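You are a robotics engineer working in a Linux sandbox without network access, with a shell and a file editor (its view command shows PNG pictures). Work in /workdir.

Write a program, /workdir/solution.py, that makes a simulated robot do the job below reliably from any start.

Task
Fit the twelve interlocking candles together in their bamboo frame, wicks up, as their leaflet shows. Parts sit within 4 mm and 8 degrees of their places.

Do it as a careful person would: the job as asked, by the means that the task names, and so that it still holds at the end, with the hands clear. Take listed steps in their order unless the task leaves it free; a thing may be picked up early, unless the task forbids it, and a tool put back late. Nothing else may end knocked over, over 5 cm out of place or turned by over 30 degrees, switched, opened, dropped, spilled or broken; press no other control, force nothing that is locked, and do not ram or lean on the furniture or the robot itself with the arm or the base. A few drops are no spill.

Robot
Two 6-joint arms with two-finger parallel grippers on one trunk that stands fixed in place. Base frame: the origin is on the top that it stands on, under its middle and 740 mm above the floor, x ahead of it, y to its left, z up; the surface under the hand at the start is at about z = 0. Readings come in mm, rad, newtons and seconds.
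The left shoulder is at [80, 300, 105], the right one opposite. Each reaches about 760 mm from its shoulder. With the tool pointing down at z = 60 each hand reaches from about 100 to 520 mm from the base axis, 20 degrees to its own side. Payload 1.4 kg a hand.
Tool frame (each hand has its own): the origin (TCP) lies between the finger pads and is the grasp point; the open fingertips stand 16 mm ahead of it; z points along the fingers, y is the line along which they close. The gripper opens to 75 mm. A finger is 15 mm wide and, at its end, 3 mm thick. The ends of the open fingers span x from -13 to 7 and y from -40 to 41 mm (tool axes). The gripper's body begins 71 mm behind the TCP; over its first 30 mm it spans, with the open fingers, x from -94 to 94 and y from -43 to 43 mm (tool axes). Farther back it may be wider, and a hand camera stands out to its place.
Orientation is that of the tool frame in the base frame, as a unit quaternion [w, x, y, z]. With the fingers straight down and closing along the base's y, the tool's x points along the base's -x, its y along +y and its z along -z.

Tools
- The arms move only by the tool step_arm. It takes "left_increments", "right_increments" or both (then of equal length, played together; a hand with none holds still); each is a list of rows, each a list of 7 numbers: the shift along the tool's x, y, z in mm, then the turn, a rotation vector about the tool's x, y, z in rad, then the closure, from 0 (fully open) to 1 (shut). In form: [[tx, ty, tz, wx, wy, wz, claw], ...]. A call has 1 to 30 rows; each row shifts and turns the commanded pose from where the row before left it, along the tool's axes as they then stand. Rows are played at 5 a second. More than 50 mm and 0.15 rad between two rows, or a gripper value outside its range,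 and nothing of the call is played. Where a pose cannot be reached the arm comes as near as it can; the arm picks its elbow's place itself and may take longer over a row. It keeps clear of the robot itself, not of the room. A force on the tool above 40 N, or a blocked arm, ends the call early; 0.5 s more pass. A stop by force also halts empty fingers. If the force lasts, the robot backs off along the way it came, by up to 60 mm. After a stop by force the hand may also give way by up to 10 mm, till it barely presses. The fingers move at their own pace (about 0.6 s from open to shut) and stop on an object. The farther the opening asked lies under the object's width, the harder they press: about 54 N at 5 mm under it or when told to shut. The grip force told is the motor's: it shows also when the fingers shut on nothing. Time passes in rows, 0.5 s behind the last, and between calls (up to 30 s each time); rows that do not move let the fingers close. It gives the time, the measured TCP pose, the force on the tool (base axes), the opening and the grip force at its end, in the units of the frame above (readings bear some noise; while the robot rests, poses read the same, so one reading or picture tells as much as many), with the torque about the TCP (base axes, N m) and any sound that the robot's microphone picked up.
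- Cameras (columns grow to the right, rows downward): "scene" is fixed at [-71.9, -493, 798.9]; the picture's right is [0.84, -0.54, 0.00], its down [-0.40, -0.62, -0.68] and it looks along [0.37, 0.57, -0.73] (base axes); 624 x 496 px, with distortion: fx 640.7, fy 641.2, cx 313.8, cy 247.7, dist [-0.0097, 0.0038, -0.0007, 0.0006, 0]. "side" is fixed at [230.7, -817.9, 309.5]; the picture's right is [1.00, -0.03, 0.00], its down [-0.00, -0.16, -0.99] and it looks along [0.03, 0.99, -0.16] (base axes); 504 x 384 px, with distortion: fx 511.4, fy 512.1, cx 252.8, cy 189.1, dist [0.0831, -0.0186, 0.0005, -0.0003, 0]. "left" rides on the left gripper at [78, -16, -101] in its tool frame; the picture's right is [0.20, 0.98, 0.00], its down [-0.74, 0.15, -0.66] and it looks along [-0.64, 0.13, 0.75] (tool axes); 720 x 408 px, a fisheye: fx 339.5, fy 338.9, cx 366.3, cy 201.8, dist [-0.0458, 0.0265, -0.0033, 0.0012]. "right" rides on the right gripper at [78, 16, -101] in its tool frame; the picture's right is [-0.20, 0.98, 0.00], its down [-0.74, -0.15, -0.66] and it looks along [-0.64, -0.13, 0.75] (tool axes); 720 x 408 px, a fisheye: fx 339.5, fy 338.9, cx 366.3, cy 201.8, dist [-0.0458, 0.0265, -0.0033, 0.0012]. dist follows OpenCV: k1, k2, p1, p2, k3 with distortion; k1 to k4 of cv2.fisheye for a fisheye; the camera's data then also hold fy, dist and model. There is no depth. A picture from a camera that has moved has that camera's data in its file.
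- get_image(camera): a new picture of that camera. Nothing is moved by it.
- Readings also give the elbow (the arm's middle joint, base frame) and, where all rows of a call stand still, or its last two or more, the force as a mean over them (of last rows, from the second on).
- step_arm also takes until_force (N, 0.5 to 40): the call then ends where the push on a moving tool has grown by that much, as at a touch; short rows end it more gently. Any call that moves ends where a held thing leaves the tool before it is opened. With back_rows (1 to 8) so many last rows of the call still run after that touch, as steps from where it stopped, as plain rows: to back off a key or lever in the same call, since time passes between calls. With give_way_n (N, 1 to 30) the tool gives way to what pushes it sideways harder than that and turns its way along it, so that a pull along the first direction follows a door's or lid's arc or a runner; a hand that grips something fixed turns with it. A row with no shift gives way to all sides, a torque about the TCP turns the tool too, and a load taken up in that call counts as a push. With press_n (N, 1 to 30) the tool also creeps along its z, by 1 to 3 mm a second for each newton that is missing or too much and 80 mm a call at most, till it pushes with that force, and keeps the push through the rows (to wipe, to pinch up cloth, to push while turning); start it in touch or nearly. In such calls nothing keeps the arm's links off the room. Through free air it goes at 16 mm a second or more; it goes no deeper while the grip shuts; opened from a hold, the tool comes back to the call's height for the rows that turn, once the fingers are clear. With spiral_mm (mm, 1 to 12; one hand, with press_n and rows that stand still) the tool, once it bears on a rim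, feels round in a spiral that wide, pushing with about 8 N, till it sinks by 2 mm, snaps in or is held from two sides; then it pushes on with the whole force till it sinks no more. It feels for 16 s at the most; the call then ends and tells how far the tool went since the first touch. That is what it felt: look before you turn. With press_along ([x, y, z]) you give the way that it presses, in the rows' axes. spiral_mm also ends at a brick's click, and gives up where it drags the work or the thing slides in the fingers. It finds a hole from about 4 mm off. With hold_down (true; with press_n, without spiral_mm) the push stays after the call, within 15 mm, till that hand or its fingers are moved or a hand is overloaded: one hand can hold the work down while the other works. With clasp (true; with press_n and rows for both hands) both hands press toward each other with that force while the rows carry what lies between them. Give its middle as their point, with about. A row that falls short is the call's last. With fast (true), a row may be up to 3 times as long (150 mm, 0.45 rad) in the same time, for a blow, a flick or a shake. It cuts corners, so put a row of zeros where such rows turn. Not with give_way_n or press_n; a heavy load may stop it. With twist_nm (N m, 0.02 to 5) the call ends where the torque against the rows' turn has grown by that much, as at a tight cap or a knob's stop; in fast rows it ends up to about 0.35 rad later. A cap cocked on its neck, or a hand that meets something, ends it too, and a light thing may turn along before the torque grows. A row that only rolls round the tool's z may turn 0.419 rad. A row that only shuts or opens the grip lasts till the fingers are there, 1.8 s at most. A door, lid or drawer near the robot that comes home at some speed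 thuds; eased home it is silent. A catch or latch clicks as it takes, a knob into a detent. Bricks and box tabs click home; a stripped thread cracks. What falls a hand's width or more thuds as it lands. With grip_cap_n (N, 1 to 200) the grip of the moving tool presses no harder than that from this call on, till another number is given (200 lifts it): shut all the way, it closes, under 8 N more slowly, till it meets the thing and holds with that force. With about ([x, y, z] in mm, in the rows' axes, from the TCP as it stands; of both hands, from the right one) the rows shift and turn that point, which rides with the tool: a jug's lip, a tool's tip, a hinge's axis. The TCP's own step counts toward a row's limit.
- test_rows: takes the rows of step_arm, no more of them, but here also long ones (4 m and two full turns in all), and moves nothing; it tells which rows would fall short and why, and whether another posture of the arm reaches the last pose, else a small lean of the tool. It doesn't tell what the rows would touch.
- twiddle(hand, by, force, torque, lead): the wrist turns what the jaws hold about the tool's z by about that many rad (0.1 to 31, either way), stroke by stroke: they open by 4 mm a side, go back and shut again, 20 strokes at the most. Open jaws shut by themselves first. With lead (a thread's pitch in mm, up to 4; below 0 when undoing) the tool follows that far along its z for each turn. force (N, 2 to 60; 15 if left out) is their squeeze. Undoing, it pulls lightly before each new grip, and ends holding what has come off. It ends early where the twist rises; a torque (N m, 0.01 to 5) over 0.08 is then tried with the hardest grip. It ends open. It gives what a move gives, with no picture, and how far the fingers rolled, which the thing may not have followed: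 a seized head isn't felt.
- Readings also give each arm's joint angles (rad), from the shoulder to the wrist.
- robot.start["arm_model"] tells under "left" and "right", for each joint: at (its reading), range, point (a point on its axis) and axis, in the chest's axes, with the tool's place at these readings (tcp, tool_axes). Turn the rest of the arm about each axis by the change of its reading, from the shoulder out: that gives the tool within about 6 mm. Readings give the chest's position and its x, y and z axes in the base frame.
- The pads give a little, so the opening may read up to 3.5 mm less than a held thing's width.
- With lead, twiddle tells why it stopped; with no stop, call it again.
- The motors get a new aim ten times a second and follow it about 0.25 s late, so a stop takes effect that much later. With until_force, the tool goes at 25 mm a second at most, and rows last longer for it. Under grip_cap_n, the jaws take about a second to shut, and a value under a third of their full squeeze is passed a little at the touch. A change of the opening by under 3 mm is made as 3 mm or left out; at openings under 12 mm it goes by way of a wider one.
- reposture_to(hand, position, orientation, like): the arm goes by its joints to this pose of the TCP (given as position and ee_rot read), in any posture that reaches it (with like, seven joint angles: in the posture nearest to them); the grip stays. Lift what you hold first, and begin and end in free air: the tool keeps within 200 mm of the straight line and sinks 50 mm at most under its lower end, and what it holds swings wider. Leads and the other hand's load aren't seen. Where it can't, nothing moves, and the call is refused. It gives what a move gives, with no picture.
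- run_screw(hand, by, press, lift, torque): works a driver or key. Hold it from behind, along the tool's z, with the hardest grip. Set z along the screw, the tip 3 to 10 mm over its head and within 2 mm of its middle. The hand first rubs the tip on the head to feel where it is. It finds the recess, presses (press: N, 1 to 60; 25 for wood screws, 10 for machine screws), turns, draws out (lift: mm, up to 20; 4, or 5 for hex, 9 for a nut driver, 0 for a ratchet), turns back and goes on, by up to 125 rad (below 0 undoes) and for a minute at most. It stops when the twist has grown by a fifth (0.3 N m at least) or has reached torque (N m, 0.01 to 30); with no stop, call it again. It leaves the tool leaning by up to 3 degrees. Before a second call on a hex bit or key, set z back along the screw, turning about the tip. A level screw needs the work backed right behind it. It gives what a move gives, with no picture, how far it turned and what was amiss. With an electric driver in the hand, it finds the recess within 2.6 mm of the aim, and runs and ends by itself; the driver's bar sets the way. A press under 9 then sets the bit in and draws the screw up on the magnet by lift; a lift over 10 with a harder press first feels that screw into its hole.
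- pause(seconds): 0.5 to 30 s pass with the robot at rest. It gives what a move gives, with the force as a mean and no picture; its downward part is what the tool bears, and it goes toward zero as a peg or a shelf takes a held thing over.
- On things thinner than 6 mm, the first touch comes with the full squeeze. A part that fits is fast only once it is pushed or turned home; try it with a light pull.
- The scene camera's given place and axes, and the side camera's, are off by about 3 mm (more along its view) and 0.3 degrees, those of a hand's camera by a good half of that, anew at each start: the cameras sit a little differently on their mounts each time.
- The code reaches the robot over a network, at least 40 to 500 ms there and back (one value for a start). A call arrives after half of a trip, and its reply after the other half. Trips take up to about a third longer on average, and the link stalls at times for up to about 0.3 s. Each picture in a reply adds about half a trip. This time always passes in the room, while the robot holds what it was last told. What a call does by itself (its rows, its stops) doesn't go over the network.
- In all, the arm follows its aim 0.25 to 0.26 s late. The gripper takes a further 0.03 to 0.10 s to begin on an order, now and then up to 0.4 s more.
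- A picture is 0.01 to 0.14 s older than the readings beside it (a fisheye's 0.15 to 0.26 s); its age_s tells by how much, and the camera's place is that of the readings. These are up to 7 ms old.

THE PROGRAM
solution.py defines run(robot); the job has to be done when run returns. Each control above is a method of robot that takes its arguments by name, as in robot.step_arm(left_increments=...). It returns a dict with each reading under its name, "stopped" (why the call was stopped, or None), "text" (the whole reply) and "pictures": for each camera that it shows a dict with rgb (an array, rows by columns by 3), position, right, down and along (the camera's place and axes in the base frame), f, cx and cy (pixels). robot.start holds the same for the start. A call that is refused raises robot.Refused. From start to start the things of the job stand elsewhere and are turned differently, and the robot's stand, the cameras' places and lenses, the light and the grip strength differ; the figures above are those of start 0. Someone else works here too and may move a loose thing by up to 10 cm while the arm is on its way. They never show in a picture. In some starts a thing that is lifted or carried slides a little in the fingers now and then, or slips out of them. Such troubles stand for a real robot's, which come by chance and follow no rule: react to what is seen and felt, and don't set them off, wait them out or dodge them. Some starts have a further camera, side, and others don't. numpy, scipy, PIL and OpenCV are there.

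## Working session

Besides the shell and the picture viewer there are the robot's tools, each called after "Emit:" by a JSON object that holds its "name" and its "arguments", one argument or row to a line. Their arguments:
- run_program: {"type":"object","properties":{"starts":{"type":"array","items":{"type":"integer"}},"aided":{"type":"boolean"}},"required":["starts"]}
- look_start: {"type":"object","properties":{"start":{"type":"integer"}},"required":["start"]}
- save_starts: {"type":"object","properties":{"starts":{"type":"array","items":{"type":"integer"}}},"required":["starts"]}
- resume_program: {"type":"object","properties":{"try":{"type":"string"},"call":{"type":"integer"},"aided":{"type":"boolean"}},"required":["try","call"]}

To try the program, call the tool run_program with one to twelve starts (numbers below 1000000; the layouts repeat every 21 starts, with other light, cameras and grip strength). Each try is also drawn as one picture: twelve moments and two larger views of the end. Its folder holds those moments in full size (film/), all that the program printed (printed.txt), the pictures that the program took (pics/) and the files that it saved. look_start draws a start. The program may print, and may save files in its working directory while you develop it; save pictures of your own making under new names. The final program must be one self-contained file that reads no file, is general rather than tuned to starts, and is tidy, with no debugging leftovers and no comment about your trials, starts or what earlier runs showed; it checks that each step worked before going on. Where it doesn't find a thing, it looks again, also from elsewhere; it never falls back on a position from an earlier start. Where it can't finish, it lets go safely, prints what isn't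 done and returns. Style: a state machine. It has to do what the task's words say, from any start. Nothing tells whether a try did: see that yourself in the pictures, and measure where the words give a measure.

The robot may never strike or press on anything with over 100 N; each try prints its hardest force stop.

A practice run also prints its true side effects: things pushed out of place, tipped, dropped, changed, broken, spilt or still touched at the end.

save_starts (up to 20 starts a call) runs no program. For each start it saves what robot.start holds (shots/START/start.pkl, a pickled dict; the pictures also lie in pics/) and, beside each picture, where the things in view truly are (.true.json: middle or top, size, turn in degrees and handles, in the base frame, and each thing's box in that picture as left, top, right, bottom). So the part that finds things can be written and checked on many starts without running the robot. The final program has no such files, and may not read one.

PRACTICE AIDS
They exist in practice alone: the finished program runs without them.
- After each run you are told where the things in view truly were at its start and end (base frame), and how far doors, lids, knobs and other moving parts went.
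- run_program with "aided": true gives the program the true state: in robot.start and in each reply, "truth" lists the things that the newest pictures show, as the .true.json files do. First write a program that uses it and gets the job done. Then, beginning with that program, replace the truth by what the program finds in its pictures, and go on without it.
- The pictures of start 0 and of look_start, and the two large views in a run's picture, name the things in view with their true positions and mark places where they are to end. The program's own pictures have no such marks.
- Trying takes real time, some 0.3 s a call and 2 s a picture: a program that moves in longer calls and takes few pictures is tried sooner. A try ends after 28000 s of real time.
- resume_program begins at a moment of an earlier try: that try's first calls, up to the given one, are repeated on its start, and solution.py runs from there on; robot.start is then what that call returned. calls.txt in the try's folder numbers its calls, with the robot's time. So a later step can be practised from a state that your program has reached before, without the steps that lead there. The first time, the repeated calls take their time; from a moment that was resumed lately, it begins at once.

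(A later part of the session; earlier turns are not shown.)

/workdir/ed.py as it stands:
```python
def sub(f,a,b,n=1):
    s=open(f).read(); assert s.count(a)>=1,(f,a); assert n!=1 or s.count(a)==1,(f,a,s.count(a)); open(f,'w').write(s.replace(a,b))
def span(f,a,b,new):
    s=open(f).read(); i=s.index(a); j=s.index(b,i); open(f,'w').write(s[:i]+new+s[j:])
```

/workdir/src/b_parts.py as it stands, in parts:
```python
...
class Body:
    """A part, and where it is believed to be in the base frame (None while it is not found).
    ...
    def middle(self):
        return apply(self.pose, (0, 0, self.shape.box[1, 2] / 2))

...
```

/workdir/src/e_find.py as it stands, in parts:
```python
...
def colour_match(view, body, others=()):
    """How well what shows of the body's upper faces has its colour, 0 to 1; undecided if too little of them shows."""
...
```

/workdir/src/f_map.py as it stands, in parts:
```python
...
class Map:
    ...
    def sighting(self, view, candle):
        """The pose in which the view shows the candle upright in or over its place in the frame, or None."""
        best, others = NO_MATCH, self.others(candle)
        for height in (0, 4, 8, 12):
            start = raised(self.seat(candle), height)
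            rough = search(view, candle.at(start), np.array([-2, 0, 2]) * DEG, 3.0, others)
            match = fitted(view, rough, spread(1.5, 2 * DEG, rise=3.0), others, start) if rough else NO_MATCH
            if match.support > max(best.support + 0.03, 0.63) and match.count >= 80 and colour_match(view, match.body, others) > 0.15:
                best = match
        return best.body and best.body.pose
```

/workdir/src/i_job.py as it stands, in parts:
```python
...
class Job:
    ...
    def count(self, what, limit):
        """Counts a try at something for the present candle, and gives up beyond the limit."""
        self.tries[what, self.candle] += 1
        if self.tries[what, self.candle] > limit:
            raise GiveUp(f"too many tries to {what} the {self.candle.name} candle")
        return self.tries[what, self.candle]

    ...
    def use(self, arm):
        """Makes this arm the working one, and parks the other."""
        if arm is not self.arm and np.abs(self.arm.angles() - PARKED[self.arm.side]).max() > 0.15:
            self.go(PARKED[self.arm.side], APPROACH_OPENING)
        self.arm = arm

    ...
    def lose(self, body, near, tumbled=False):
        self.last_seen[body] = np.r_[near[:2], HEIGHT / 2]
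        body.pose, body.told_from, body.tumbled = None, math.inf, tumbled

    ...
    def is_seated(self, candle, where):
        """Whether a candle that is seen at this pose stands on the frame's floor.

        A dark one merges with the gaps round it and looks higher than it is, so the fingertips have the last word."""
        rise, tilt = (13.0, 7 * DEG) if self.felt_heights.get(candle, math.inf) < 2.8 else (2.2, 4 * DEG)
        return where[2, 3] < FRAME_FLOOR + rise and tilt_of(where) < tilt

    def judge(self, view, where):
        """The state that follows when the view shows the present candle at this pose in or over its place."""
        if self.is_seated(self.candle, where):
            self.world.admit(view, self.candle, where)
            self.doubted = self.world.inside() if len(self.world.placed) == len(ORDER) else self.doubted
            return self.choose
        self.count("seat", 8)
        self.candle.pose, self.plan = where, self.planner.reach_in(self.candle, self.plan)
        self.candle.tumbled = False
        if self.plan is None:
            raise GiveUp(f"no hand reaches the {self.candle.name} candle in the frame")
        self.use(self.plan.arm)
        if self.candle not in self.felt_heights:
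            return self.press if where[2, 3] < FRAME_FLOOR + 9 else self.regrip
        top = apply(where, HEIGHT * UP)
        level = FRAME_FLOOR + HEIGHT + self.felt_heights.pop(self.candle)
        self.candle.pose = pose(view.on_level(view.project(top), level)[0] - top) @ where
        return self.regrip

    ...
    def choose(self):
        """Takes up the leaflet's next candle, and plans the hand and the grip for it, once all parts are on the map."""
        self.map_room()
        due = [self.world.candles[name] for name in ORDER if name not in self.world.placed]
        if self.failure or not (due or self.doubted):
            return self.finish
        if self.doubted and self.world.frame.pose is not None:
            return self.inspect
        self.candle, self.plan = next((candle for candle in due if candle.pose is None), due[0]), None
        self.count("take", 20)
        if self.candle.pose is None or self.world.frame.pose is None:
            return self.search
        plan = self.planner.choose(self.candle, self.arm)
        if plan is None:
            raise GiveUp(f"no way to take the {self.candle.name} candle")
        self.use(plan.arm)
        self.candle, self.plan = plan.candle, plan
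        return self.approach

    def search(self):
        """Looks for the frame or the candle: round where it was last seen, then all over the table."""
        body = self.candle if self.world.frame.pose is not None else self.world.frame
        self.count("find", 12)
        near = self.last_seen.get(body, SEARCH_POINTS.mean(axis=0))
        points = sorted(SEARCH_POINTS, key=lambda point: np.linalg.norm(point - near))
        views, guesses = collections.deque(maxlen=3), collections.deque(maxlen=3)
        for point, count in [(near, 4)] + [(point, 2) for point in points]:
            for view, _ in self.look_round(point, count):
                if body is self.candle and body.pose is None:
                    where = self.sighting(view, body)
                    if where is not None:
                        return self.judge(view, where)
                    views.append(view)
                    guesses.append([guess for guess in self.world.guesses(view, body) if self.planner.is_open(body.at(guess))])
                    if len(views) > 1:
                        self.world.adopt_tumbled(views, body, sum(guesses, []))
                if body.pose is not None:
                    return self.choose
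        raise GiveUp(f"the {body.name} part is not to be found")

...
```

```bash
cd /workdir && cat src/g_room.py src/h_plan.py
```

```text
# ---------------------------------------------------------------- what else is on and round the table

LEAFLET_LEAN, LEAFLET_HEIGHT, KIT_HEIGHT = 31 * DEG, 290.0, 125.0
LEVELS = np.arange(0.0, 420, 6)


class Room:
    """Keeps the arms off whatever is not bare table: the wall at the left, the leaflets that lean back at the far
    side, the other kit at the right, and the robot's own posts."""

    def __init__(self, views, bodies, arms):
        cells = level_grid(TABLE_XS, TABLE_YS, 0.0)
        x, y = cells[..., 0], cells[..., 1]
        bare = np.zeros(x.shape, bool)
        for view in views:
            tint, shown = view.from_above(0.0)
            bare |= ndimage.binary_opening(is_table(tint) & shown, np.ones((3, 3)))
        labels, _ = ndimage.label(bare)
        bare = labels == np.bincount(labels[bare]).argmax()
        self.wall = self.find_wall(bare)
        beyond = y > np.polyval(self.wall, x)
        for body in bodies:
            bare |= body.distance(cells + (0, 0, 5)) < 10
        posts = np.zeros(x.shape)
        for centre, radius, height in [((0, 0), 52, 55), ((0, 0), 38, 420), *((arm.foot_place(), 46, 80) for arm in arms)]:
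            posts = np.maximum(posts, height * (np.hypot(x - centre[0], y - centre[1]) < radius))
        plates = (x < 110) & (np.abs(y) > 185) | (np.hypot(x, y) < 75) | (x < 0)
        taken = ndimage.binary_opening(~bare & ~beyond & ~plates, np.ones((7, 7)))
        behind = np.cumsum(taken & (x > 480), axis=0) * CELL
        leaflets = np.minimum(behind / math.tan(LEAFLET_LEAN), LEAFLET_HEIGHT) * taken
        boards = np.zeros(x.shape, np.uint8)
        for outline in cv2.findContours(np.uint8(taken & (y < -70) & (x < 490)), cv2.RETR_EXTERNAL, cv2.CHAIN_APPROX_SIMPLE)[0]:
            cv2.fillConvexPoly(boards, cv2.convexHull(outline), 1)
        kit = np.where(ndimage.binary_erosion(boards, iterations=2), KIT_HEIGHT, 25.0 * boards)
        self.heights = np.max([posts, leaflets, kit, 25.0 * taken, 3.0 * plates, 1000.0 * beyond], axis=0)
        solid = self.heights[..., None] > np.maximum(LEVELS, 5)
        self.field = (ndimage.distance_transform_edt(~solid, (CELL, CELL, LEVELS[1])) - CELL / 2).astype(np.float32)
        self.field[solid] = -ndimage.distance_transform_cdt(solid)[solid] * CELL

    @staticmethod
    def find_wall(bare):
        """The line y(x) along which the bare table ends at the left."""
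        rows = np.flatnonzero((TABLE_XS > 120) & (TABLE_XS < 600) & bare.any(axis=1))
        xs, ys = TABLE_XS[rows], np.array([TABLE_YS[bare[row]].max() for row in rows]) + CELL / 2
        lines = [np.polyfit(xs[[a, b]], ys[[a, b]], 1) for a, b in itertools.combinations(range(0, len(xs), 8), 2)]
        on_line = max((np.abs(np.polyval(line, xs) - ys) < 4 for line in lines), key=np.sum)
        return np.polyfit(xs[on_line], ys[on_line], 1)

    def distance(self, points):
        place = (points - (TABLE_XS[0], TABLE_YS[0], 0.0)) / (CELL, CELL, LEVELS[1])
        return ndimage.map_coordinates(self.field, place.T, order=1, mode="nearest")


# ---------------------------------------------------------------- grips and ways

GRIP_DEPTH, GRIP_WIDTH, RELEASE_OPENING, APPROACH_OPENING = 12.0, 2 * HALF, 41.0, 50.0
PICK_RISE, SLOT_RISE, ARRIVAL_RISE = GRIP_DEPTH + 16.0, HEIGHT + 5.0, HEIGHT + 13.0
PARKED = {"left": np.array([0.0, -0.4, 1.95, 1.45, 1.57, 0.0]), "right": np.array([0.15, -0.4, 1.85, 1.45, 1.57, 0.0])}

# Angles in degrees. Oblique tilts are for a candle that lies on its side or its head. A rock is how far from its rest it is let go.
TILTS, STEEP_TILTS, LEANS = (0, 8, -8, 16, -16, 24, 32), (-24, -32, 40, 48), (8, -8, 16, -16, 24, -24)
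RIGHTING_TILTS, OBLIQUE_TILTS = (-42, -50, -58, 54, 62, 70), (-75, -90, -110, -135, -150, 80, 90, 110, 135, 150)
ROCKS = (0, 14, -14, 26, -26)

# A way to take a candle: from which of its four sides, tilted about the line of closing, leaning across it, with the
# fingers opened how wide. They close on two of its sides, or with ends (+1 or -1) on its top and its foot.
Pinch = collections.namedtuple("Pinch", "quarter tilt lean opening ends", defaults=(0, APPROACH_OPENING, 0))
PLAIN = [Pinch(*key) for key in itertools.product(range(4), TILTS)]
AWKWARD = [Pinch(*key) for key in itertools.product(range(4), TILTS + STEEP_TILTS, (0, *LEANS))]
RIGHTING = [Pinch(*key) for key in itertools.product(range(4), RIGHTING_TILTS)]
ANY = [pinch._replace(opening=opening) for opening in (APPROACH_OPENING, 66.0) for pinch in
       [*(pinch for pinch in AWKWARD if pinch.lean % 16 == 0), *RIGHTING,
        *(Pinch(*key) for key in itertools.product(range(4), OBLIQUE_TILTS)),
        *(Pinch(quarter, tilt, ends=ends) for quarter, tilt, ends in itertools.product(range(4), (0, 22, 45, 67), (1, -1)))]]


class Plan(collections.namedtuple("Plan", "candle arm pinch grip spot")):
    """What to do with a candle. The grip is the tool's pose in its axes. The spot is the pose in which
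    it is let go on the table; without one, it goes into the frame."""

    @property
    def tips_over(self):
        return tilt_of(self.spot) > DEG

    @property
    def release_opening(self):
        return FULL_OPENING if self.tips_over else APPROACH_OPENING


@functools.lru_cache(maxsize=None)
def grip_of(candle, pinch):
    """The tool's pose, in the candle's axes, that pinches it by two flat cheeks, just short of any knob or wick on them."""
    turned, tilt, lean = turn("z", pinch.quarter * math.pi / 2), pinch.tilt * DEG, pinch.lean * DEG
    if pinch.ends:
        return (turned @ turn("z", tilt) @ pose((5.5, 0, HEIGHT / 2)) @ turn("y", -math.pi / 2)
                @ turn("z", pinch.ends * math.pi / 2) @ pose((-1, 0, -FINGER_TIP)))
    oblique = not min(STEEP_TILTS) <= pinch.tilt <= max(STEEP_TILTS)
    side = 1 if oblique and tilt > 0 else -1
    knobs = [centre @ turned[:2, :2] for centre in candle.shape.knobs]
    setback = max([2.0] + [KNOB_RADIUS + 2.3 + side * x for x, y in knobs if abs(y) > HALF])
    tilted = turn("x", math.pi) @ turn("y", -tilt) @ pose((-FINGER_FRONT, 0, -FINGER_TIP))
    if oblique:
        tip = np.array([(FINGER_FRONT, 0, FINGER_TIP), (FINGER[0][1], 0, FINGER_TIP)])
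        x, _, z = apply(tilted, tip).T
        return turned @ pose((side * (setback - min(side * x)), 0, HEIGHT / 2 + 7 * math.cos(tilt) - z.mean())) @ tilted
    corner = (-setback - GRIP_DEPTH * math.tan(max(tilt, 0)), 0, 6 - GRIP_DEPTH + 11.7 * math.sin(max(-tilt, 0)))
    return turned @ pose((0, 0, HEIGHT - 6 - 7 * abs(math.sin(lean)))) @ turn("x", lean) @ pose(corner) @ tilted


def slant_of(tool):
    """How far the fingers point off straight down, in degrees."""
    return 180 - tilt_of(tool) / DEG


def ball_gap(first, second):
    return (np.linalg.norm(first[:, None, :3] - second[:, :3], axis=2) - first[:, 3:] - second[:, 3]).min()


class Planner:
    """Chooses arm, grip and way so that the arm keeps clear of everything."""

    def __init__(self, world, room):
        self.world, self.room = world, room
        self.failed = set()
        self.idle = {}
        self.refresh()

    def refresh(self, present=False):
        """Notes where the arms stand in each other's way: parked, or where they are now."""
        for arm, other in itertools.permutations(self.world.arms):
            self.idle[arm] = other.balls(other.angles() if present else PARKED[other.side], FULL_OPENING)[:40]

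    def slack(self, arm, angles, opening, bodies, load=None):
        """By how many mm the arm, with its load (points in the tool's axes), is clearer than it has to be."""
        balls = arm.balls(angles, opening)
        if load is not None:
            balls = np.vstack([balls, np.c_[apply(arm.tool(angles), load), np.zeros(len(load))]])
        hand = balls[16:]
        gaps = [(self.room.distance(balls[3:, :3]) - balls[3:, 3]).min() - 7, (hand[:, 2] - hand[:, 3]).min() - 2,
                ball_gap(hand, balls[:6]) - 8, ball_gap(balls[:40], self.idle[arm]) - 25]
        low = hand[hand[:, 2] - hand[:, 3] < 110]
        for body in bodies if len(low) else ():
            if np.abs(low[:, :2] - body.pose[:2, 3]).max(axis=1).min() < body.shape.radius + 45:
                gaps.append((body.distance(low[:, :3]) - low[:, 3]).min() - 2)
        return min(gaps)

    def is_open(self, body):
        """Whether the body is on the open table, and not in something else on it."""
        return self.room.distance(body.middle()[None])[0] > -4

    def station(self, arm, tool, rises, opening, bodies):
        """How good it is for the tool to go straight down through these heights over a pose; below 0 if it can't."""
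        postures = []
        for rise in rises:
            postures.append(arm.solve(raised(tool, rise), 0.03))
            if postures[-1] is None:
                return -math.inf
        least = math.inf
        for angles in postures:
            least = min(least, self.slack(arm, angles, opening, bodies))
            if least < 0:
                return least
        joints = min(map(arm.slack, postures)) - 0.06
        return min(least, 12.0) + 25 * min(joints, 0.1) if joints >= 0 else 80 * joints

    def pick_merit(self, arm, tool, bodies, opening=APPROACH_OPENING, levels=2):
        return self.station(arm, tool, np.linspace(0, PICK_RISE, levels), opening, bodies)

    def insertion_merit(self, arm, tool, bodies):
        return self.station(arm, tool, (SLOT_RISE, GRIP_DEPTH + 14.0), GRIP_WIDTH + 8, bodies)

    def release_rise(self, arm, tool, bodies):
        """How far over its seat a candle has to be let go, for the fingers to stay over its neighbours."""
        tips = apply(tool, np.vstack([hand_balls(arm.side, opening)[:, :3] for opening in (GRIP_WIDTH - 2, RELEASE_OPENING + 2)]))
        tips = tips[tips[:, 2] < 80]
        near = [body for body in bodies if body.distance(tips).min() < 25]
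        return next((rise for rise in np.arange(0.5, 25, 0.5)
                     if all(body.distance(tips + rise * UP).min() > 1.2 for body in near)), 25.0)

    def drawback(self, candle, arm, pinch, tool):
        """What speaks against a pinch: its slant, and that it or one like it has failed."""
        failures = [key for key in self.failed if key[:2] == (candle, arm) and key[2].quarter == pinch.quarter]
        return 0.2 * slant_of(tool) + 0.2 * abs(pinch.lean) + 4 * len(failures) + 50 * ((candle, arm, pinch) in failures)

    def picks(self, candle, pinches=None, ignored=None):
        """The merit of each way in which the candle can be taken from where it is."""
        bodies = [body for body in self.world.known() if body is not ignored and (body is not candle or candle.tumbled)]
        result = {}
        for arm, pinch in itertools.product(self.world.arms, pinches or (ANY if candle.tumbled else AWKWARD)):
            tool = candle.pose @ grip_of(candle, pinch)
            merit = self.pick_merit(arm, tool, bodies, pinch.opening, 6 if candle.tumbled else 2)
            if merit >= 0:
                result[arm, pinch] = merit - self.drawback(candle, arm, pinch, tool) - 50 * arm.crowds_foot(tool, pinch.opening)
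        return result

    def insertions(self, candle):
        """The merit of each way in which the candle can be brought into its place in the frame."""
        bodies, result = self.world.others(candle), {}
        for arm, pinch in itertools.product(self.world.arms, PLAIN):
            tool = self.world.seat(candle) @ grip_of(candle, pinch)
            merit = self.insertion_merit(arm, tool, bodies)
            if merit >= 0:
                result[arm, pinch] = merit - 0.3 * self.release_rise(arm, tool, bodies) - 0.5 * self.drawback(candle, arm, pinch, tool)
        return result

    def choose(self, candle, active):
        """The plan that takes the candle into the frame; else to a better spot; else that clears the way to it."""
        self.refresh()
        insertions, picks = self.insertions(candle), {} if candle.tumbled else self.picks(candle, PLAIN)
        direct = {key: merit + insertions[key] + (key[0] is active) for key, merit in picks.items() if key in insertions}
        if direct and max(direct.values()) > -20:
            arm, pinch = max(direct, key=direct.get)
            return Plan(candle, arm, pinch, grip_of(candle, pinch), None)
        plan = self.detour(candle, self.picks(candle), candle.middle()) if insertions else None
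        loose = [other for other in self.world.others(candle) if other.name in CANDLES and other.name not in self.world.placed]
        for other in sorted(loose, key=lambda other: np.linalg.norm(other.middle() - candle.middle()))[:3]:
            if plan is None and (other.tumbled or insertions and self.picks(candle, ignored=other)):
                plan = self.detour(other, self.picks(other), other.middle(), away_from=candle.middle())
        return plan

    def reach_in(self, candle, plan):
        """A plan with which the hand gets at the candle in the frame: this one, if it does."""
        if plan and plan.candle is candle and plan.spot is None:
            return plan
        self.refresh()
        insertions = self.insertions(candle)
        arm, pinch = max(insertions, key=insertions.get, default=(None, None))
        return arm and Plan(candle, arm, pinch, grip_of(candle, pinch), None)

    def put_aside(self, plan, hold, start):
        """The plan that sets the candle in hand down: held as it is now if the arm can, else as it was taken."""
        self.refresh()
        as_held = self.detour(plan.candle, {(plan.arm, plan.pinch._replace(lean=0)): 0.0}, start, grip=inverse(hold))
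        return as_held or self.detour(plan.candle, {(plan.arm, plan.pinch): 0.0}, start)

    def free_spots(self, candle, start, away_from):
        """Roomy spots on the table, those on the way from the start to the frame first."""
        spots = level_grid(np.arange(150, 460, 20), np.arange(-140, 400, 20), HEIGHT / 2).reshape(-1, 3)
        room = np.min([self.room.distance(spots) - 15] + [body.distance(spots) for body in self.world.others(candle)], axis=0)
        way = sum(np.linalg.norm(spots - end, axis=1) for end in [start] + [body.middle() for body in self.world.known()[-1:]])
        merit = np.where(room > 38, np.minimum(room, 65) - 0.08 * way, -math.inf)
        if away_from is not None:
            merit[np.linalg.norm(spots - away_from, axis=1) < 140] = -math.inf
        while merit.max() > -math.inf:
            spot = spots[merit.argmax()]
            merit[np.linalg.norm(spots - spot, axis=1) < 50] = -math.inf
            yield spot

    def detour(self, candle, picks, start, away_from=None, grip=None):
        """The plan that sets the candle down where it can be taken again in a better way: upright if that can be."""
        upright, *lying = candle.shape.rests
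        spots = list(self.free_spots(candle, start, away_from))
        insertions = {} if self.world.frame.pose is None else self.insertions(candle)
        nexts = {key: insertions[key] for key in sorted(insertions, key=insertions.get, reverse=True)[:8]}
        options = self.set_downs(self.releases(candle, picks, upright, grip), upright, nexts, spots)
        if not options and (candle.tumbled or grip is not None):
            laying = [Pinch(quarter, tilt) for quarter, tilt in itertools.product(range(4), (-150, -135, 135, 150))
                      if candle.shape.sides[(quarter + 2 * (tilt > 0)) % 4][0] <= 0]
            nexts = {(arm, pinch): -15.0 * (pinch in laying) for arm in self.world.arms for pinch in RIGHTING + laying}
            options = [option for rest in lying
                       for option in self.set_downs(self.releases(candle, picks, rest, grip), rest, nexts, spots[:4])]
        return max(options, key=lambda option: option[0])[1] if options else None

    def releases(self, candle, picks, rest, grip):
        """The best plans, with their merits, that let the candle go over the origin so that it comes to this rest."""
        options = []
        for (arm, pinch), rock in itertools.product(picks, ROCKS if candle.tumbled or grip is not None else [0]):
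            held = grip_of(candle, pinch) if grip is None else grip
            closing = (rest @ held)[:3, 1]
            plan = Plan(candle, arm, pinch, held, candle.shape.grounded(pose(axes=rotation(closing * rock * DEG)) @ rest))
            hand = moved_balls(plan.spot @ held, hand_balls(arm.side, plan.release_opening))
            if abs(closing[2]) < 0.45 and (hand[:, 2] - hand[:, 3]).min() > 4:
                options.append((picks[arm, pinch] - 0.3 * abs(rock) - 0.1 * slant_of(plan.spot @ held), plan))
        return sorted(options, key=lambda option: -option[0])[:10]

    def set_downs(self, releases, rest, nexts, spots):
        """The releases moved to the spots and turned in any way, with merits that count the best of the next pinches."""
        options, promising = [], 0
        for spot in spots if releases else ():
            candle = releases[0][1].candle
            bodies = self.world.others(candle)
            for goal in (flat_pose(*spot[:2], yaw) for yaw in np.arange(0, 360, 20) * DEG):
                plans = [(merit, plan._replace(spot=goal @ plan.spot)) for merit, plan in releases]
                downs = [self.pick_merit(plan.arm, plan.spot @ plan.grip, bodies, plan.release_opening) for _, plan in plans]
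                if max(downs) >= 2:
                    agains = {key: self.pick_merit(key[0], goal @ rest @ grip_of(candle, key[1]), bodies) for key in nexts}
                    onward = max([again + nexts[key] for key, again in agains.items() if again >= 3], default=-50.0)
                    options += [(merit + 0.5 * down + onward, plan) for (merit, plan), down in zip(plans, downs) if down >= 2]
                    promising += onward > 0 or not nexts
            if promising >= 8:
                break
        return options

    def lookouts(self, point, active):
        """Arms and joint angles from which a hand's camera looks down on the point, from different sides."""
        self.refresh()
        for twist, arm in itertools.product((0, 90, -90, 45, -45), sorted(self.world.arms, key=lambda arm: arm is not active)):
            way = point[:2] - arm.foot_place()
            turned = flat_pose(*point[:2], math.atan2(way[1], way[0]) + twist * DEG, point[2])
            for tilt, lean in itertools.product((0, 15, 30), (0, 15, -15)):
                angles = arm.solve(turned @ turn("z", -twist * DEG) @ turn("y", -tilt * DEG) @ turn("x", lean * DEG)
                                   @ turn("z", twist * DEG) @ TOOL_DOWN @ pose((25, 0, -95)))
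                if angles is not None and self.slack(arm, angles, FULL_OPENING, self.world.known()) > 5:
                    yield arm, angles
                    break

    def route(self, arm, goal, opening, load=None):
        """True joint angles that lead to the goal, closely spaced where the way is tight; None if no way is found."""
        self.refresh(present=True)
        bodies = self.world.known()
        return Route(arm, goal, lambda angles: self.slack(arm, angles, opening, bodies, load)).find()


class Route:
    """The search for a way between two postures that keeps the more clear the farther it is from them."""

    def __init__(self, arm, goal, slack):
        self.arm, self.slack, self.ends = arm, slack, (arm.angles(), goal)
        self.floors = [min(slack(angles) - 1.5, 0.0) for angles in self.ends]
        self.end_marks = [self.marks(angles) for angles in self.ends]

    def marks(self, angles):
        return apply(self.arm.tool(angles), [(0, 0, FINGER_TIP), (90, 0, -110), (-90, 0, -70), (-44, 0, -190)])

    def leg(self, start, end):
        """The postures after the start on a straight line to the end, or None if that line isn't clear."""
        travel = np.linalg.norm(self.marks(start) - self.marks(end), axis=1).max() + 20 * np.abs(end - start).max() + 1e-6
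        postures, share, slack = [], 0.0, self.slack(start)
        while share < 1:
            share = min(1.0, share + np.clip(1.5 * slack, 8.0, 45.0) / travel)
            postures.append(start + share * (end - start))
            marks, slack = self.marks(postures[-1]), self.slack(postures[-1])
            if slack < min(10.0, *(floor + 0.15 * np.linalg.norm(marks - end_marks, axis=1).min()
                                   for floor, end_marks in zip(self.floors, self.end_marks))):
                return None
        return postures

    def through(self, corners):
        postures = []
        for start, end in zip(corners, corners[1:]):
            leg = self.leg(start, end)
            if leg is None:
                return None
            postures += leg
        return postures

    def find(self):
        start, goal = self.ends
        for height in (75, 100, 125, 150, 180):
            tops = [self.arm.solve_leaning(raised(tool, max(height - tool[2, 3], 0.0))) for tool in map(self.arm.tool, self.ends)]
            postures = all(top is not None for top in tops) and self.through([start, *tops, goal])
            if postures:
                return postures
        corners = self.explore()
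        return corners and self.through(self.shortened(corners))

    def explore(self):
        """Grows a random tree of clear legs from each end until the two meet. Gives the corners of that way."""
        random, limits = np.random.default_rng(0), self.arm.linkage.limits + self.arm.errors[:6, None]
        trees = [[[end]] for end in self.ends]
        for attempt in range(1500):
            own, other = trees[attempt % 2], trees[1 - attempt % 2]
            aim = self.ends[attempt % 2] + random.normal(0, random.uniform(0.05, 0.7), 6)
            branch = min(own, key=lambda branch: np.linalg.norm(branch[-1] - aim))
            step = np.clip(aim, limits[:, 0] + 0.04, limits[:, 1] - 0.04) - branch[-1]
            tip = branch[-1] + step * min(1.0, 0.4 / (np.linalg.norm(step) + 1e-9))
            if self.leg(branch[-1], tip):
                own.append(branch + [tip])
                nearest = min(other, key=lambda branch: np.linalg.norm(branch[-1] - tip))
                corners = (own[-1] + nearest[::-1])[::1 - 2 * (attempt % 2)]
                if self.leg(tip, nearest[-1]) and self.through(corners):
                    return corners
        return None

    def shortened(self, corners):
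        result, index = corners[:1], 0
        while index < len(corners) - 1:
            index = next(far for far in range(len(corners) - 1, index, -1) if self.leg(corners[index], corners[far]))
            result.append(corners[index])
        return result
```

```bash
cd /workdir && cat src/d_arm.py; cat dbg.py rec.py drop.py
```

```text
# ---------------------------------------------------------------- the arms

JOINTS = [0, 1, 3, 4, 5, 6]
UPRIGHT = np.array([0.0, 0.4, 1.3, math.pi - 1.7, math.pi / 2, 0.0])
TOOL_DOWN = turn("y", math.pi)
FULL_OPENING = 75.0


def hinge(point, axis, angle):
    result = np.eye(4)
    i, j = (axis + 1) % 3, (axis + 2) % 3
    result[i, i] = result[j, j] = math.cos(angle)
    result[j, i] = math.sin(angle)
    result[i, j] = -result[j, i]
    result[:3, 3] = point - result[:3, :3] @ point
    return result


def ball_chain(a, b, count, radius):
    return np.c_[np.linspace(a, b, count), np.full(count, radius)]


def moved_balls(p, balls):
    return np.c_[apply(p, balls[:, :3]), balls[:, 3]]


@functools.lru_cache(maxsize=None)
def hand_balls(side, opening):
    """Balls (x, y, z, radius) that cover the hand, in the tool's axes."""
    camera = -17 if side == "left" else 17
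    chains = [ball_chain((-44, 0, -190), (-44, 0, -110), 4, 36), ball_chain((0, camera / 3, -118), (60, camera, -115), 4, 10),
              [(86, camera, -111, 20)], *(ball_chain((-78, y, -86), (-10, y, -86), 3, 20) for y in (-30, 0, 30))]
    for z in (*np.linspace(FINGER_TIP, -11.5, 10), -22, -32, -42, -52.7, -70):
        back, thickness = (np.interp(-z, [-section[0] for section in FINGER], [section[i] for section in FINGER]) for i in (1, 2))
        for y in (opening / 2, opening / 2 + thickness):
            chains += [ball_chain((back, sign * y, z), (FINGER_FRONT, sign * y, z), 2 + int(-back / 30), 0) for sign in (-1, 1)]
    return np.vstack(chains)


class Linkage:
    """An arm's ideal geometry, told from the posture UPRIGHT, in which the tool points straight down."""
    AXES = (2, 1, 1, 1, 0, 2)

    def __init__(self, start, side):
        model = start["arm_model"][side]
        moved = pose(start["chest position"], np.array(start["chest axes"], float).T)
        self.limits = np.array(model["range"], float)[JOINTS]
        points, self.signs = [], np.zeros(6)
        for i, joint in enumerate(JOINTS):
            point, axis = np.array(model["point"][joint], float), unit(np.array(model["axis"][joint], float))
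            points.append(apply(moved, point))
            self.signs[i] = np.sign((moved[:3, :3] @ axis)[self.AXES[i]])
            moved = moved @ pose(point, rotation(axis * (UPRIGHT[i] - model["at"][joint]))) @ pose(-point)
        self.points = np.array(points)
        self.points[:, 1] = self.points[0, 1]
        self.points[4:] = (self.points[5, 0], self.points[0, 1], self.points[4, 2])
        self.tool = pose(apply(moved, model["tcp"])) @ TOOL_DOWN
        self.base = self.points[0]
        shoulder, elbow, pitch, wrist = self.points[1:5]
        self.balls = [(1, ball_chain(shoulder, elbow, 7, 42)), (2, ball_chain(elbow + (10, 0, 60), pitch, 7, 40)),
                      (3, ball_chain(wrist + (45, 0, 0), wrist + (78, 0, 0), 2, 42))]

    def links(self, angles):
        """How each link has moved from where it is in the posture UPRIGHT."""
        result, moved = [], np.eye(4)
        for point, axis, angle in zip(self.points, self.AXES, self.signs * (angles - UPRIGHT)):
            moved = moved @ hinge(point, axis, angle)
            result.append(moved)
        return result

    def clipped(self, angles):
        return np.clip(angles, self.limits[:, 0] + 0.004, self.limits[:, 1] - 0.004)

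    def forward(self, angles):
        return self.links(angles)[-1] @ self.tool

    def solve(self, tool):
        """The joint angles for a pose of the tool, whatever the joints' limits; None if it is too far."""
        moved = tool @ inverse(self.tool)
        shoulder, elbow, pitch, wrist = self.points[1:5]
        way = apply(moved, wrist) - self.base
        swing = math.atan2(way[1], way[0])
        moved = hinge(self.base, 2, -swing) @ moved
        lean, side = math.atan2(moved[0, 2], moved[2, 2]), -math.asin(np.clip(moved[1, 2], -1, 1))
        roll = math.atan2(moved[1, 0], moved[1, 1])
        plane = lambda vector: complex(vector[2], vector[0])
        upper, fore = plane(elbow - shoulder), plane(pitch - elbow)
        span = plane(apply(moved, wrist) - shoulder) - plane(wrist - pitch) * np.exp(1j * lean)
        cosine = (abs(span) ** 2 - abs(upper) ** 2 - abs(fore) ** 2) / (2 * abs(upper) * abs(fore))
        if abs(cosine) > 1:
            return None
        bend = math.acos(cosine) - np.angle(fore / upper)
        lift = np.angle(span / (upper + fore * np.exp(1j * bend)))
        return UPRIGHT + self.signs * np.array([swing, lift, bend, lean - lift - bend, side, roll])

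    def twists(self, angles, point):
        """How a pose at this point is nudged by a turn of each joint (6 by 6)."""
        columns = []
        for moved, origin, axis, sign in zip(self.links(angles), self.points, self.AXES, self.signs):
            direction = moved[:3, axis] * sign
            columns.append(np.r_[np.cross(direction, point - apply(moved, origin)), direction])
        return np.array(columns).T


class Stopped(Exception):
    """A move ended early."""


class Arm:
    """One arm, driven by its true joint angles as far as they are known.

    errors holds what the readings miss: six joint offsets, and the shift and the tilt of the arm's foot.
    play is what the last picture showed beyond that. lens is the camera's pose in the tool's axes.
    """
    ERROR_SPREAD = np.r_[np.array([1.2, 1.5, 1.5, 3.0, 3.0, 2.0]) * DEG, 10.0, 10.0, 3.0, 1.0 * DEG, 1.0 * DEG]
    PLAY_SPREAD = np.array([0.2, 0.15, 0.15, 0.2, 0.3, 0.3]) * DEG
    RUN_UP = np.array([0.014, 0.014, 0.024, -0.024, 0.024, 0.03])

    def __init__(self, robot, side):
        self.robot, self.side = robot, side
        self.linkage = Linkage(robot.start, side)
        self.errors, self.play = np.zeros(len(self.ERROR_SPREAD)), np.zeros(6)
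        self.read(robot.start)
        self.command, self.closure = self.measured.copy(), 1 - self.width / FULL_OPENING
        self.lens, self.lag, self.lag_doubt = None, np.zeros(6), 3.0

    def read(self, reply):
        w, *vector = unit(np.array(reply[self.side + "_ee_rot"], float))
        size = np.linalg.norm(vector)
        self.reading = pose(reply[self.side + "_position"], rotation(np.array(vector) / size * 2 * math.atan2(size, w)))
        self.measured = self.linkage.solve(self.reading)
        self.width = float(reply[self.side + "_width"])
        self.force = np.array(reply[self.side + "_ft_force"], float)

    def foot(self):
        """Takes the ideal arm to where it truly stands."""
        base = self.linkage.base
        return pose(base + self.errors[6:9], rotation(np.r_[self.errors[9:11], 0.0])) @ pose(-base)

    def foot_place(self):
        return self.linkage.base[:2] + self.errors[6:8]

    def angles(self):
        return self.measured + self.errors[:6] + self.play

    def tool(self, angles=None):
        return self.foot() @ self.linkage.forward(self.angles() if angles is None else angles)

    def error_slopes(self, angles):
        """How the camera's pose is nudged by each of the errors."""
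        eye = (self.tool(angles) @ self.lens)[:3, 3]
        tilts = [np.r_[np.cross(axis, eye - self.linkage.base), axis] for axis in np.eye(3)[:2]]
        return np.c_[self.linkage.twists(angles, apply(inverse(self.foot()), eye)), np.eye(6)[:, :3], np.array(tilts).T]

    def view_of(self, picture):
        view = View(picture)
        view.pose = self.lens
        view.mask_gripper(self.width)
        view.pose = self.tool() @ self.lens
        return view

    def balls(self, angles, opening):
        """Balls that cover the arm and its hand."""
        links = self.linkage.links(angles)
        parts = [moved_balls(links[link], balls) for link, balls in self.linkage.balls]
        parts.append(moved_balls(links[-1] @ self.linkage.tool, hand_balls(self.side, round(opening))))
        return moved_balls(self.foot(), np.vstack(parts))

    def calibrate(self, picture):
        """Finds the camera's place on the hand from where the open fingers lie in its picture."""
        view = View(picture)
        view.pose = inverse(self.reading) @ view.pose
        fingers = Body("fingers", FingersShape(self.width), np.eye(4))
        fit = Fit(view, [fingers], block_diag(FIXED, spread(2.0, 0.0)), reaches=WIDE)
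        self.lens = view.pose
        return fit.support["fingers"] > 0.6

    def slack(self, angles):
        """How far the joint that is nearest to its end still is from it."""
        read = angles - self.errors[:6]
        return min((read - self.linkage.limits[:, 0]).min(), (self.linkage.limits[:, 1] - read).min())

    def crowds_foot(self, tool, opening):
        """Whether the robot, which goes by its readings, may find the hand too near to this arm's foot."""
        read = self.linkage.forward(self.solve(tool) - self.errors[:6])
        balls = moved_balls(read, hand_balls(self.side, round(opening)))
        low = balls[balls[:, 2] - balls[:, 3] < 65]
        return bool((np.linalg.norm(low[:, :2] - self.linkage.base[:2], axis=1) - low[:, 3] < 88).any())

    def solve(self, tool, margin=0.03):
        """True joint angles for a pose of the tool, or None if the joints don't allow it."""
        angles = self.linkage.solve(inverse(self.foot()) @ tool)
        return angles if angles is not None and self.slack(angles) >= margin else None

    def solve_leaning(self, tool, margin=0.03):
        """Like solve, but leans the tool outward as far as the wrist needs it."""
        way = tool[:3, 3] - self.linkage.base
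        axis = unit(np.array([way[1], -way[0], 0.0]))
        for lean in np.arange(0, 46, 1.5) * DEG:
            angles = self.solve(nudged(tool, np.r_[0, 0, 0, axis * lean]), margin)
            if angles is not None:
                return angles
        return None

    def reach(self, tool, margin=0.01):
        """Like solve_leaning, but raises Stopped if the pose is out of reach."""
        angles = self.solve_leaning(tool, margin)
        if angles is None:
            raise Stopped("out of reach")
        return angles

    def play_rows(self, commands, opening=None):
        """Plays one row for each set of commanded joint angles; raises Stopped if that ends early."""
        if opening is not None:
            self.closure = float(np.clip(1 - opening / FULL_OPENING, 0, 1))
        for first in range(0, len(commands), 30):
            rows, before = [], self.linkage.forward(self.command)
            for self.command in commands[first:first + 30]:
                after = self.linkage.forward(self.command)
                step = inverse(before) @ after
                rows.append([*map(float, step[:3, 3]), *map(float, rotation_vector(step[:3, :3])), self.closure])
                before = after
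            try:
                reply = self.robot.step_arm(**{self.side + "_increments": rows})
                self.read(reply)
                trouble = reply["stopped"] or next((key for key in reply if "out of reach" in key), None)
            except self.robot.Refused as refusal:
                trouble = f"refused: {refusal}"
            if trouble:
                self.command = self.measured.copy()
                raise Stopped(trouble)

    def rows_through(self, commands, pace):
        """Cuts the way through these commanded joint angles into rows of at most pace mm."""
        rows, before = [], self.command
        for after in commands:
            after, count = self.linkage.clipped(after), 1
            while True:
                part = np.linspace(before, after, count + 1)
                poses = [self.linkage.forward(angles) for angles in part]
                steps = np.array([difference(b, a) for a, b in zip(poses, poses[1:])])
                excess = max(np.linalg.norm(steps[:, :3], axis=1).max() / pace, np.linalg.norm(steps[:, 3:], axis=1).max() / 0.14)
                if excess <= 1:
                    break
                count = max(count + 1, int(count * excess))
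            rows += list(part[1:])
            before = after
        return rows

    def command_for(self, angles):
        """The joint angles to command for the arm to come to these true ones."""
        read = angles - self.errors[:6] - self.play
        command = self.linkage.solve(nudged(self.linkage.forward(read), self.lag))
        return read if command is None else command

    def move(self, way, opening=None):
        """Goes through these true joint angles."""
        self.play_rows(self.rows_through([self.command_for(angles) for angles in way], 45.0), opening)

    def settle(self, way, opening=None):
        """Goes through these true joint angles and comes to rest at the last, as exactly as the arm can.

        Friction makes the joints trail. On average they trail by the same if they arrive from the same side, here
        the one from which they go on when the tool then sinks. Each arrival tells more about that lag."""
        aim, before = self.command_for(way[-1]), self.measured
        rows = self.rows_through([self.command_for(angles) for angles in way[:-1]] + [aim - self.RUN_UP], 45.0)
        self.play_rows(rows + [self.linkage.clipped(aim - share * self.RUN_UP) for share in (1, 0.6, 0.3, 0)], opening)
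        self.lag_doubt += 0.1 + min(4 * np.abs(self.measured - before).max(), 3.0)
        gain = self.lag_doubt / (self.lag_doubt + 1)
        self.lag = self.lag + gain * (difference(self.linkage.forward(self.command), self.reading) - self.lag)
        self.lag_doubt *= 1 - gain

    def glide(self, tool, heights):
        """Takes the tool straight up or down through these heights over a pose. Gives how far above the last it ends."""
        self.play_rows(self.rows_through([self.command_for(self.reach(raised(tool, height))) for height in heights], 40.0))
        return self.tool()[2, 3] - tool[2, 3] - heights[-1]

    def set_opening(self, opening):
        self.play_rows([self.command], opening)
import time as _time, traceback as _tb, copy as _copy
np.set_printoptions(precision=2,suppress=True,linewidth=200)
_out=open('trace.txt','w')
def _snap(J):
    W=J.world
    return dict(poses=[b.pose for b in W.bodies],told=[b.told_from for b in W.bodies],tumbled=[b.tumbled for b in W.bodies],placed=list(W.placed),cov=W.covariance.copy(),
      arms=[{k:_copy.copy(v) for k,v in vars(A).items() if k not in('robot','linkage') and not callable(v)} for A in J.arms],hold=J.hold,candle=J.candle and J.candle.name,arm=J.arm and J.arm.side)
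_ODD=[]
def _instrument(J,robot):
    t0=_time.process_time(); w0=_time.time()
    def P(*a): print('[%d|%d|%.0f]'%(len(robot.log)-1,robot.pics,_time.process_time()-t0),*a,flush=True,file=_out)
    def state(n):
        f=getattr(J,n)
        def g(*a,**k):
            robot.tag=n; s=''
            if n in 'search back_out press regrip put_aside recover abandon inspect'.split(): _ODD.append('%s:%s@%d'%(n[:5],J.candle and J.candle.name[:3],len(robot.log)-1))
            try: r=f(*a,**k)
            except (Stopped,GiveUp) as e: P(n,'RAISED',repr(e)[:200]); raise
            if n in('choose','put_aside') and J.plan and r and r.__name__ in('approach','carry'): s='%s %s %s %s at %s'%(J.candle.name,J.plan.arm.side,tuple(J.plan.pinch),'IN' if J.plan.spot is None else 'detour to %s tilt %.0f'%(J.plan.spot[:2,3].round(),tilt_of(J.plan.spot)/DEG),None if J.candle.pose is None else J.candle.pose[:2,3].round())
            if n=='search' and J.candle.pose is not None:
                t=[x for x in robot.log[-1][2].get('truth',[]) if x['name'].startswith(J.candle.name)]
                s='%s at %s tilt %.0f tumbled %s | true %s'%(J.candle.name,J.candle.middle().round(),tilt_of(J.candle.pose)/DEG,J.candle.tumbled,t and (t[0]['centre'],t[0]['tilt'])); _ODD[-1]='s:%s=%.0f/%s@%d'%(J.candle.name[:3],tilt_of(J.candle.pose)/DEG,t and t[0]['tilt'],len(robot.log)-1)
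            if n in('grip','insert','recover','carry'): s='width %.1f'%J.arm.width
            if n=='press': s='felt %.1f'%J.felt_heights[J.candle]; _ODD[-1]='p:%s=%.1f'%(J.candle.name[:3],J.felt_heights[J.candle])
            P(n,'->',r and r.__name__,s); return r
        g.__name__=n; setattr(J,n,g)
    src=[n for n in vars(Job) if not n.startswith('_')]
    for n in src[src.index('survey'):]: state(n)
    look=J.look
    def lk(*a,**k):
        robot.snaps[len(robot.log)]=dict(_snap(J),args=(a,k)); h=J.hold; t=J.arm.tool()
        r=look(*a,**k); s=''
        if h is not None:
            d=difference(J.hold,h); s='hold change %s %s'%(d[:3],d[3:]/DEG)
            if np.abs(d[:3]).max()>4 or np.abs(d[3:]).max()>5*DEG: _ODD.append('slide@%d'%(len(robot.log)-1))
            if J.plan.spot is None and J.world.frame.pose is not None:
                tg=J.world.entry(J.candle); d=difference(J.arm.tool()@J.hold,tg); e=difference(tg,J.world.seat(J.candle)); s+=' off %s %s entry %s'%(d[:3],d[3:]/DEG,np.r_[e[:2],e[5]/DEG])
        d=difference(J.arm.tool(),t)
        P('   look',' '.join(n[:3] for n in r[1]),'shift',d[:3].round(1),s); return r
    J.look=lk
    judge=J.judge
    def jd(v,w):
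        d=inverse(J.world.seat(J.candle))@w; P('   judge',J.candle.name,d[:3,3],'tilt %.1f yaw %.1f'%(tilt_of(d)/DEG,yaw_of(d)/DEG)); return judge(v,w)
    J.judge=jd
    for A in J.arms:
        def wrap_(A=A,rise=A.glide,settle=A.settle):
            def rs(t,h,*a,**k):
                r=rise(t,h,*a,**k); P('     glide to %.1f'%h[-1],difference(A.tool(),raised(t,h[-1]))[:3],'F',A.force); return r
            def st(way,*a,**k):
                settle(way,*a,**k)
                if J.planner: P('     settle',len(way),difference(A.tool(),A.tool(way[-1]))[:3])
            A.glide,A.settle=rs,st
        wrap_()
def run(robot):
    robot=Recorder(robot); J=Job(robot); globals().get('_meddle',lambda J:0)(J); _instrument(J,robot); w0=_time.time()
    try: J.run()
    except Exception: _tb.print_exc(file=_out); print('CRASH',_tb.format_exc().splitlines()[-1])
    finally:
        robot.save(); _out.close(); print('real %.0f placed %d |'%(_time.time()-w0,len(J.world.placed)),' '.join(_ODD)[:700])

import pickle as _pickle
class Recorder:
    def __init__(s,robot):
        s._r=robot; s.start=robot.start; s.Refused=robot.Refused; s.log=[('start',{},s.pack(robot.start),'')]; s.tag=''; s.snaps={}; s.pics=0
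    def pack(s,r):
        r=dict(r)
        if 'pictures' in r: r['pictures']={c:{a:(cv2.imencode('.png',b)[1] if a=='rgb' else b) for a,b in p.items()} for c,p in r['pictures'].items()}
        return r
    def __getattr__(s,n):
        def f(**k):
            r=getattr(s._r,n)(**k); s.log.append((n,k,s.pack(r),s.tag)); s.pics+=n=='get_image'; return r
        return f
    def save(s):
        _pickle.dump(s.log,open('log.pkl','wb')); _pickle.dump(s.snaps,open('snaps.pkl','wb'))
def _meddle(J):
    rng=np.random.default_rng(int(J.robot.start['pictures']['left']['rgb'].sum())); carry=J.carry; done=set()
    def carry2():
        if J.plan.spot is None and J.candle not in done:
            done.add(J.candle); A=J.arm
            if rng.uniform()<0.5:
                a=A.tool(); b=raised(J.entry_tool(),ARRIVAL_RISE); load=apply(J.hold,J.candle.shape.points[::8])
                for k in range(200):
                    t=a.copy(); t[:3,3]+=rng.uniform(0.2,1)*(b-a)[:3,3]; t[2,3]=rng.uniform(75,120); w=rng.uniform(0,6.3)
                    q=A.solve(nudged(t,np.r_[0,0,0,np.array([np.cos(w),np.sin(w),0])*rng.uniform(20,55)*DEG]),0.05)
                    if q is not None and J.planner.slack(A,q,75,J.world.known(),load)>10:
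                        J.go(q,GRIP_WIDTH); A.play_rows([A.command]*4,75); A.set_opening(0); return J.recover
        return carry()
    J.carry=carry2
```

```bash
cd /workdir && export OMP_NUM_THREADS=1 OPENBLAS_NUM_THREADS=1 && cp -r src v/src_v4 && python3 - <<'E'
from ed import *
f='src/i_job.py'
sub(f,'''        """Takes up the leaflet's next candle, and plans the hand and the grip for it, once all parts are on the map."""
''','''        """Takes up a candle that is lost or has tumbled, or else the leaflet's next, and plans the hand and the grip for it."""
''')
span(f,'''        if self.doubted and self.world.frame.pose is not None:
            return self.inspect''','''        self.use(plan.arm)
        self.candle, self.plan = plan.candle, plan''','''        astray = [candle for candle in due if candle.pose is None] + [candle for candle in due if candle.tumbled]
        if self.doubted and not astray and self.world.frame.pose is not None:
            return self.inspect
        self.candle, self.plan = (astray + due + self.doubted)[0], None
        self.count("take", 20)
        if self.candle.pose is None or self.world.frame.pose is None:
            return self.search
        plan = self.planner.choose(self.candle, self.arm)
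        if plan is None:
            self.count("plan for", 3)
            self.planner.failed.clear()
            self.lose(self.candle, self.candle.middle(), self.candle.tumbled)
            return self.search
''')
sub(f,'''    def judge(self, view, where):
        """The state that follows when the view shows the present candle at this pose in or over its place."""
        if self.is_seated(self.candle, where):''','''    def judge(self, view, where, expected=True):
        """The state that follows when the view shows the present candle at this pose in or over its place.

        One that wasn't expected there has to be felt as well."""
        if self.is_seated(self.candle, where) and (expected or self.candle in self.felt_heights):''')
sub(f,'''                        return self.judge(view, where)
                    views''','''                        return self.judge(view, where, expected=False)
                    views''')
sub('src/h_plan.py','body.middle()[None])[0] > -4','body.middle()[None])[0] > 8')
sub('src/f_map.py','''            if match.support > max(best.support + 0.03, 0.63) and match.count >= 80 and colour_match(view, match.body, others) > 0.15:
                best = match
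''','''            if match.support > max(best.support + 0.03, 0.63) and match.count >= 80:
                bamboo = colour_match(view, Body("frame", candle.shape, match.body.pose), others)
                best = match if colour_match(view, match.body, others) > max(0.15, bamboo - 0.15) else best
''')
E
cat t15.py; cat t41.py; ls runs | tail -30; df -h /workdir | tail -1
```

```text
from dev import *
import time
def simulate(M,R,label):
    P=Planner(M,R); out=[]; act=None; t0=time.time(); bad=0
    for A in M.arms: A.measured=PARKED[A.side]-A.errors[:6]
    for n in ORDER:
        s=n[:3]+':'; plain=True
        for k in range(5):
            p=P.choose(M.candles[n],act)
            if p is None: s+='NONE'; plain=False; bad+=1; break
            c=p.candle; g=p.grip; A=p.arm
            if act not in (None,A):
                if not P.route(act,PARKED[act.side],50): s+='NOPARK'; bad+=1
                act.measured=PARKED[act.side]-act.errors[:6]
            act=A; m=P.pick_merit(A,c.pose@g,M.others(c)); t1=time.time()
            q=A.solve(raised(c.pose@g,PICK_RISE)); w1=P.route(A,q,50)
            A.measured=q-A.errors[:6]; load=apply(inverse(g),c.shape.points[::8]); c.pose=None
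            goal=M.seat(c) if p.spot is None else p.spot
            q=A.solve_leaning(raised(goal@g,ARRIVAL_RISE if p.spot is None else PICK_RISE)); w2=P.route(A,q,35,load); A.measured=q-A.errors[:6]
            s+='%s%s%d/%d/%d(%d)%s%s '%('' if c.name==n else '['+c.name+']',A.side[0],*p.pinch,m,'' if w1 and w2 else 'NOWAY%d%d'%(w1 is None,w2 is None),'{%d,%d,%.0fs}'%(len(w1 or []),len(w2 or []),time.time()-t1) if time.time()-t1>2 else ''); c.pose=goal
            bad+=not(w1 and w2); plain&=bool(w1 and w2 and p.spot is None and '{' not in s)
            if p.spot is None: break
        else: s+='LOOP'; bad+=1
        c=M.candles[n]; c.pose=M.seat(c); M.placed.append(n)
        if not plain: out.append(s)
    print(label,'BAD' if bad else 'ok',round(time.time()-t0),' '.join(out),flush=True)
if __name__=='__main__':
  for i in map(int,sys.argv[1:]):
    M,V=surveyed(i); R=Room(V,M.known(),M.arms); B=true_bodies(truth(i))
    if abs(wrap(yaw_of(M.frame.pose)-yaw_of(B['frame'].pose)))>1.5: M.frame.pose=M.frame.pose@turn('z',np.pi)
    simulate(M,R,i)
from dev import *
import time
# offline: a candle lies in every rest at random places; count the steps until it stands
def play(M,R,c,label):
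    P=Planner(M,R); s=''; t0=time.time()
    for A in M.arms: A.measured=PARKED[A.side]-A.errors[:6]
    for k in range(4):
        p=P.choose(c,None)
        if p is None: s+=' NONE'; break
        A=p.arm; g=p.grip; d=p.candle; tool=d.pose@g
        q=A.solve(raised(tool,PICK_RISE)); w1=P.route(A,q,p.pinch.opening); A.measured=q-A.errors[:6]
        load=apply(inverse(g),d.shape.points[::8]); d.pose=None
        if p.spot is None: break
        q=A.solve_leaning(raised(p.spot@g,PICK_RISE)); w2=P.route(A,q,35,load); A.measured=PARKED[A.side]-A.errors[:6]
        rest=min(d.shape.rests,key=lambda r:tilt_of(p.spot@inverse(r))); T=p.spot@inverse(rest)
        flat=[r for r in d.shape.rests if tilt_of(p.spot@inverse(r))<27*DEG and np.abs(r[2,:3]).max()>.99]
        if flat and tilt_of(T)>.01: rest=flat[0]; T=p.spot@inverse(rest)
        d.pose=flat_pose(*apply(p.spot,HEIGHT/2*UP)[:2],yaw_of(T))@rest; d.tumbled=rest is not d.shape.rests[0]
        s+=' | %s%s %s slant %d->%d tilt %d%s'%('' if d is c else d.name,A.side[0],tuple(p.pinch),slant_of(tool),slant_of(p.spot@g),tilt_of(p.spot)/DEG,'' if w1 and w2 else ' NOWAY%d%d'%(w1 is None,w2 is None))
        if not c.tumbled: break
    else: s+=' LOOP'
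    print(label,'%.0fs'%(time.time()-t0),s,flush=True)
rng=np.random.default_rng(int(sys.argv[1]))
for trial in range(int(sys.argv[2])):
    i=rng.integers(21); M,V=surveyed(i); R=Room(V,M.known(),M.arms); k=rng.integers(12)
    for n in ORDER[:k]: c=M.candles[n]; c.pose=M.seat(c); M.placed.append(n)
    c=M.candles[ORDER[k]]; ri=rng.integers(1,len(c.shape.rests)); a=c.pose[:2,3]; b=M.frame.pose[:2,3]
    while True:
        xy=a+rng.uniform()*(b-a)+rng.normal(0,20,2); c.pose=flat_pose(*xy,rng.uniform(0,6.3))@c.shape.rests[ri]
        if is_free(c,M.others(c),-.0001+.001) and R.distance(c.middle()[None])[0]>25: break
    c.tumbled=True; gap=min(o.distance(apply(c.pose,c.shape.points)).min() for o in M.others(c))
    play(M,R,c,'%d %s rest%d(%.0f) at %s gap %.0f'%(i,c.name,ri,c.middle()[2],xy.round(),gap))
013_start15
013_start16
013_start17
013_start18
013_start19
013_start20
014_start0
014_start12
014_start13
014_start16
014_start2
014_start4
014_start6
014_start8
015_start21
015_start22
015_start24
015_start26
015_start28
015_start30
015_start31
015_start32
015_start35
015_start36
015_start38
015_start39
016_start0
016_start10
016_start3
016_start7
/dev/vda        252G  4.5G   77G   6% /
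```

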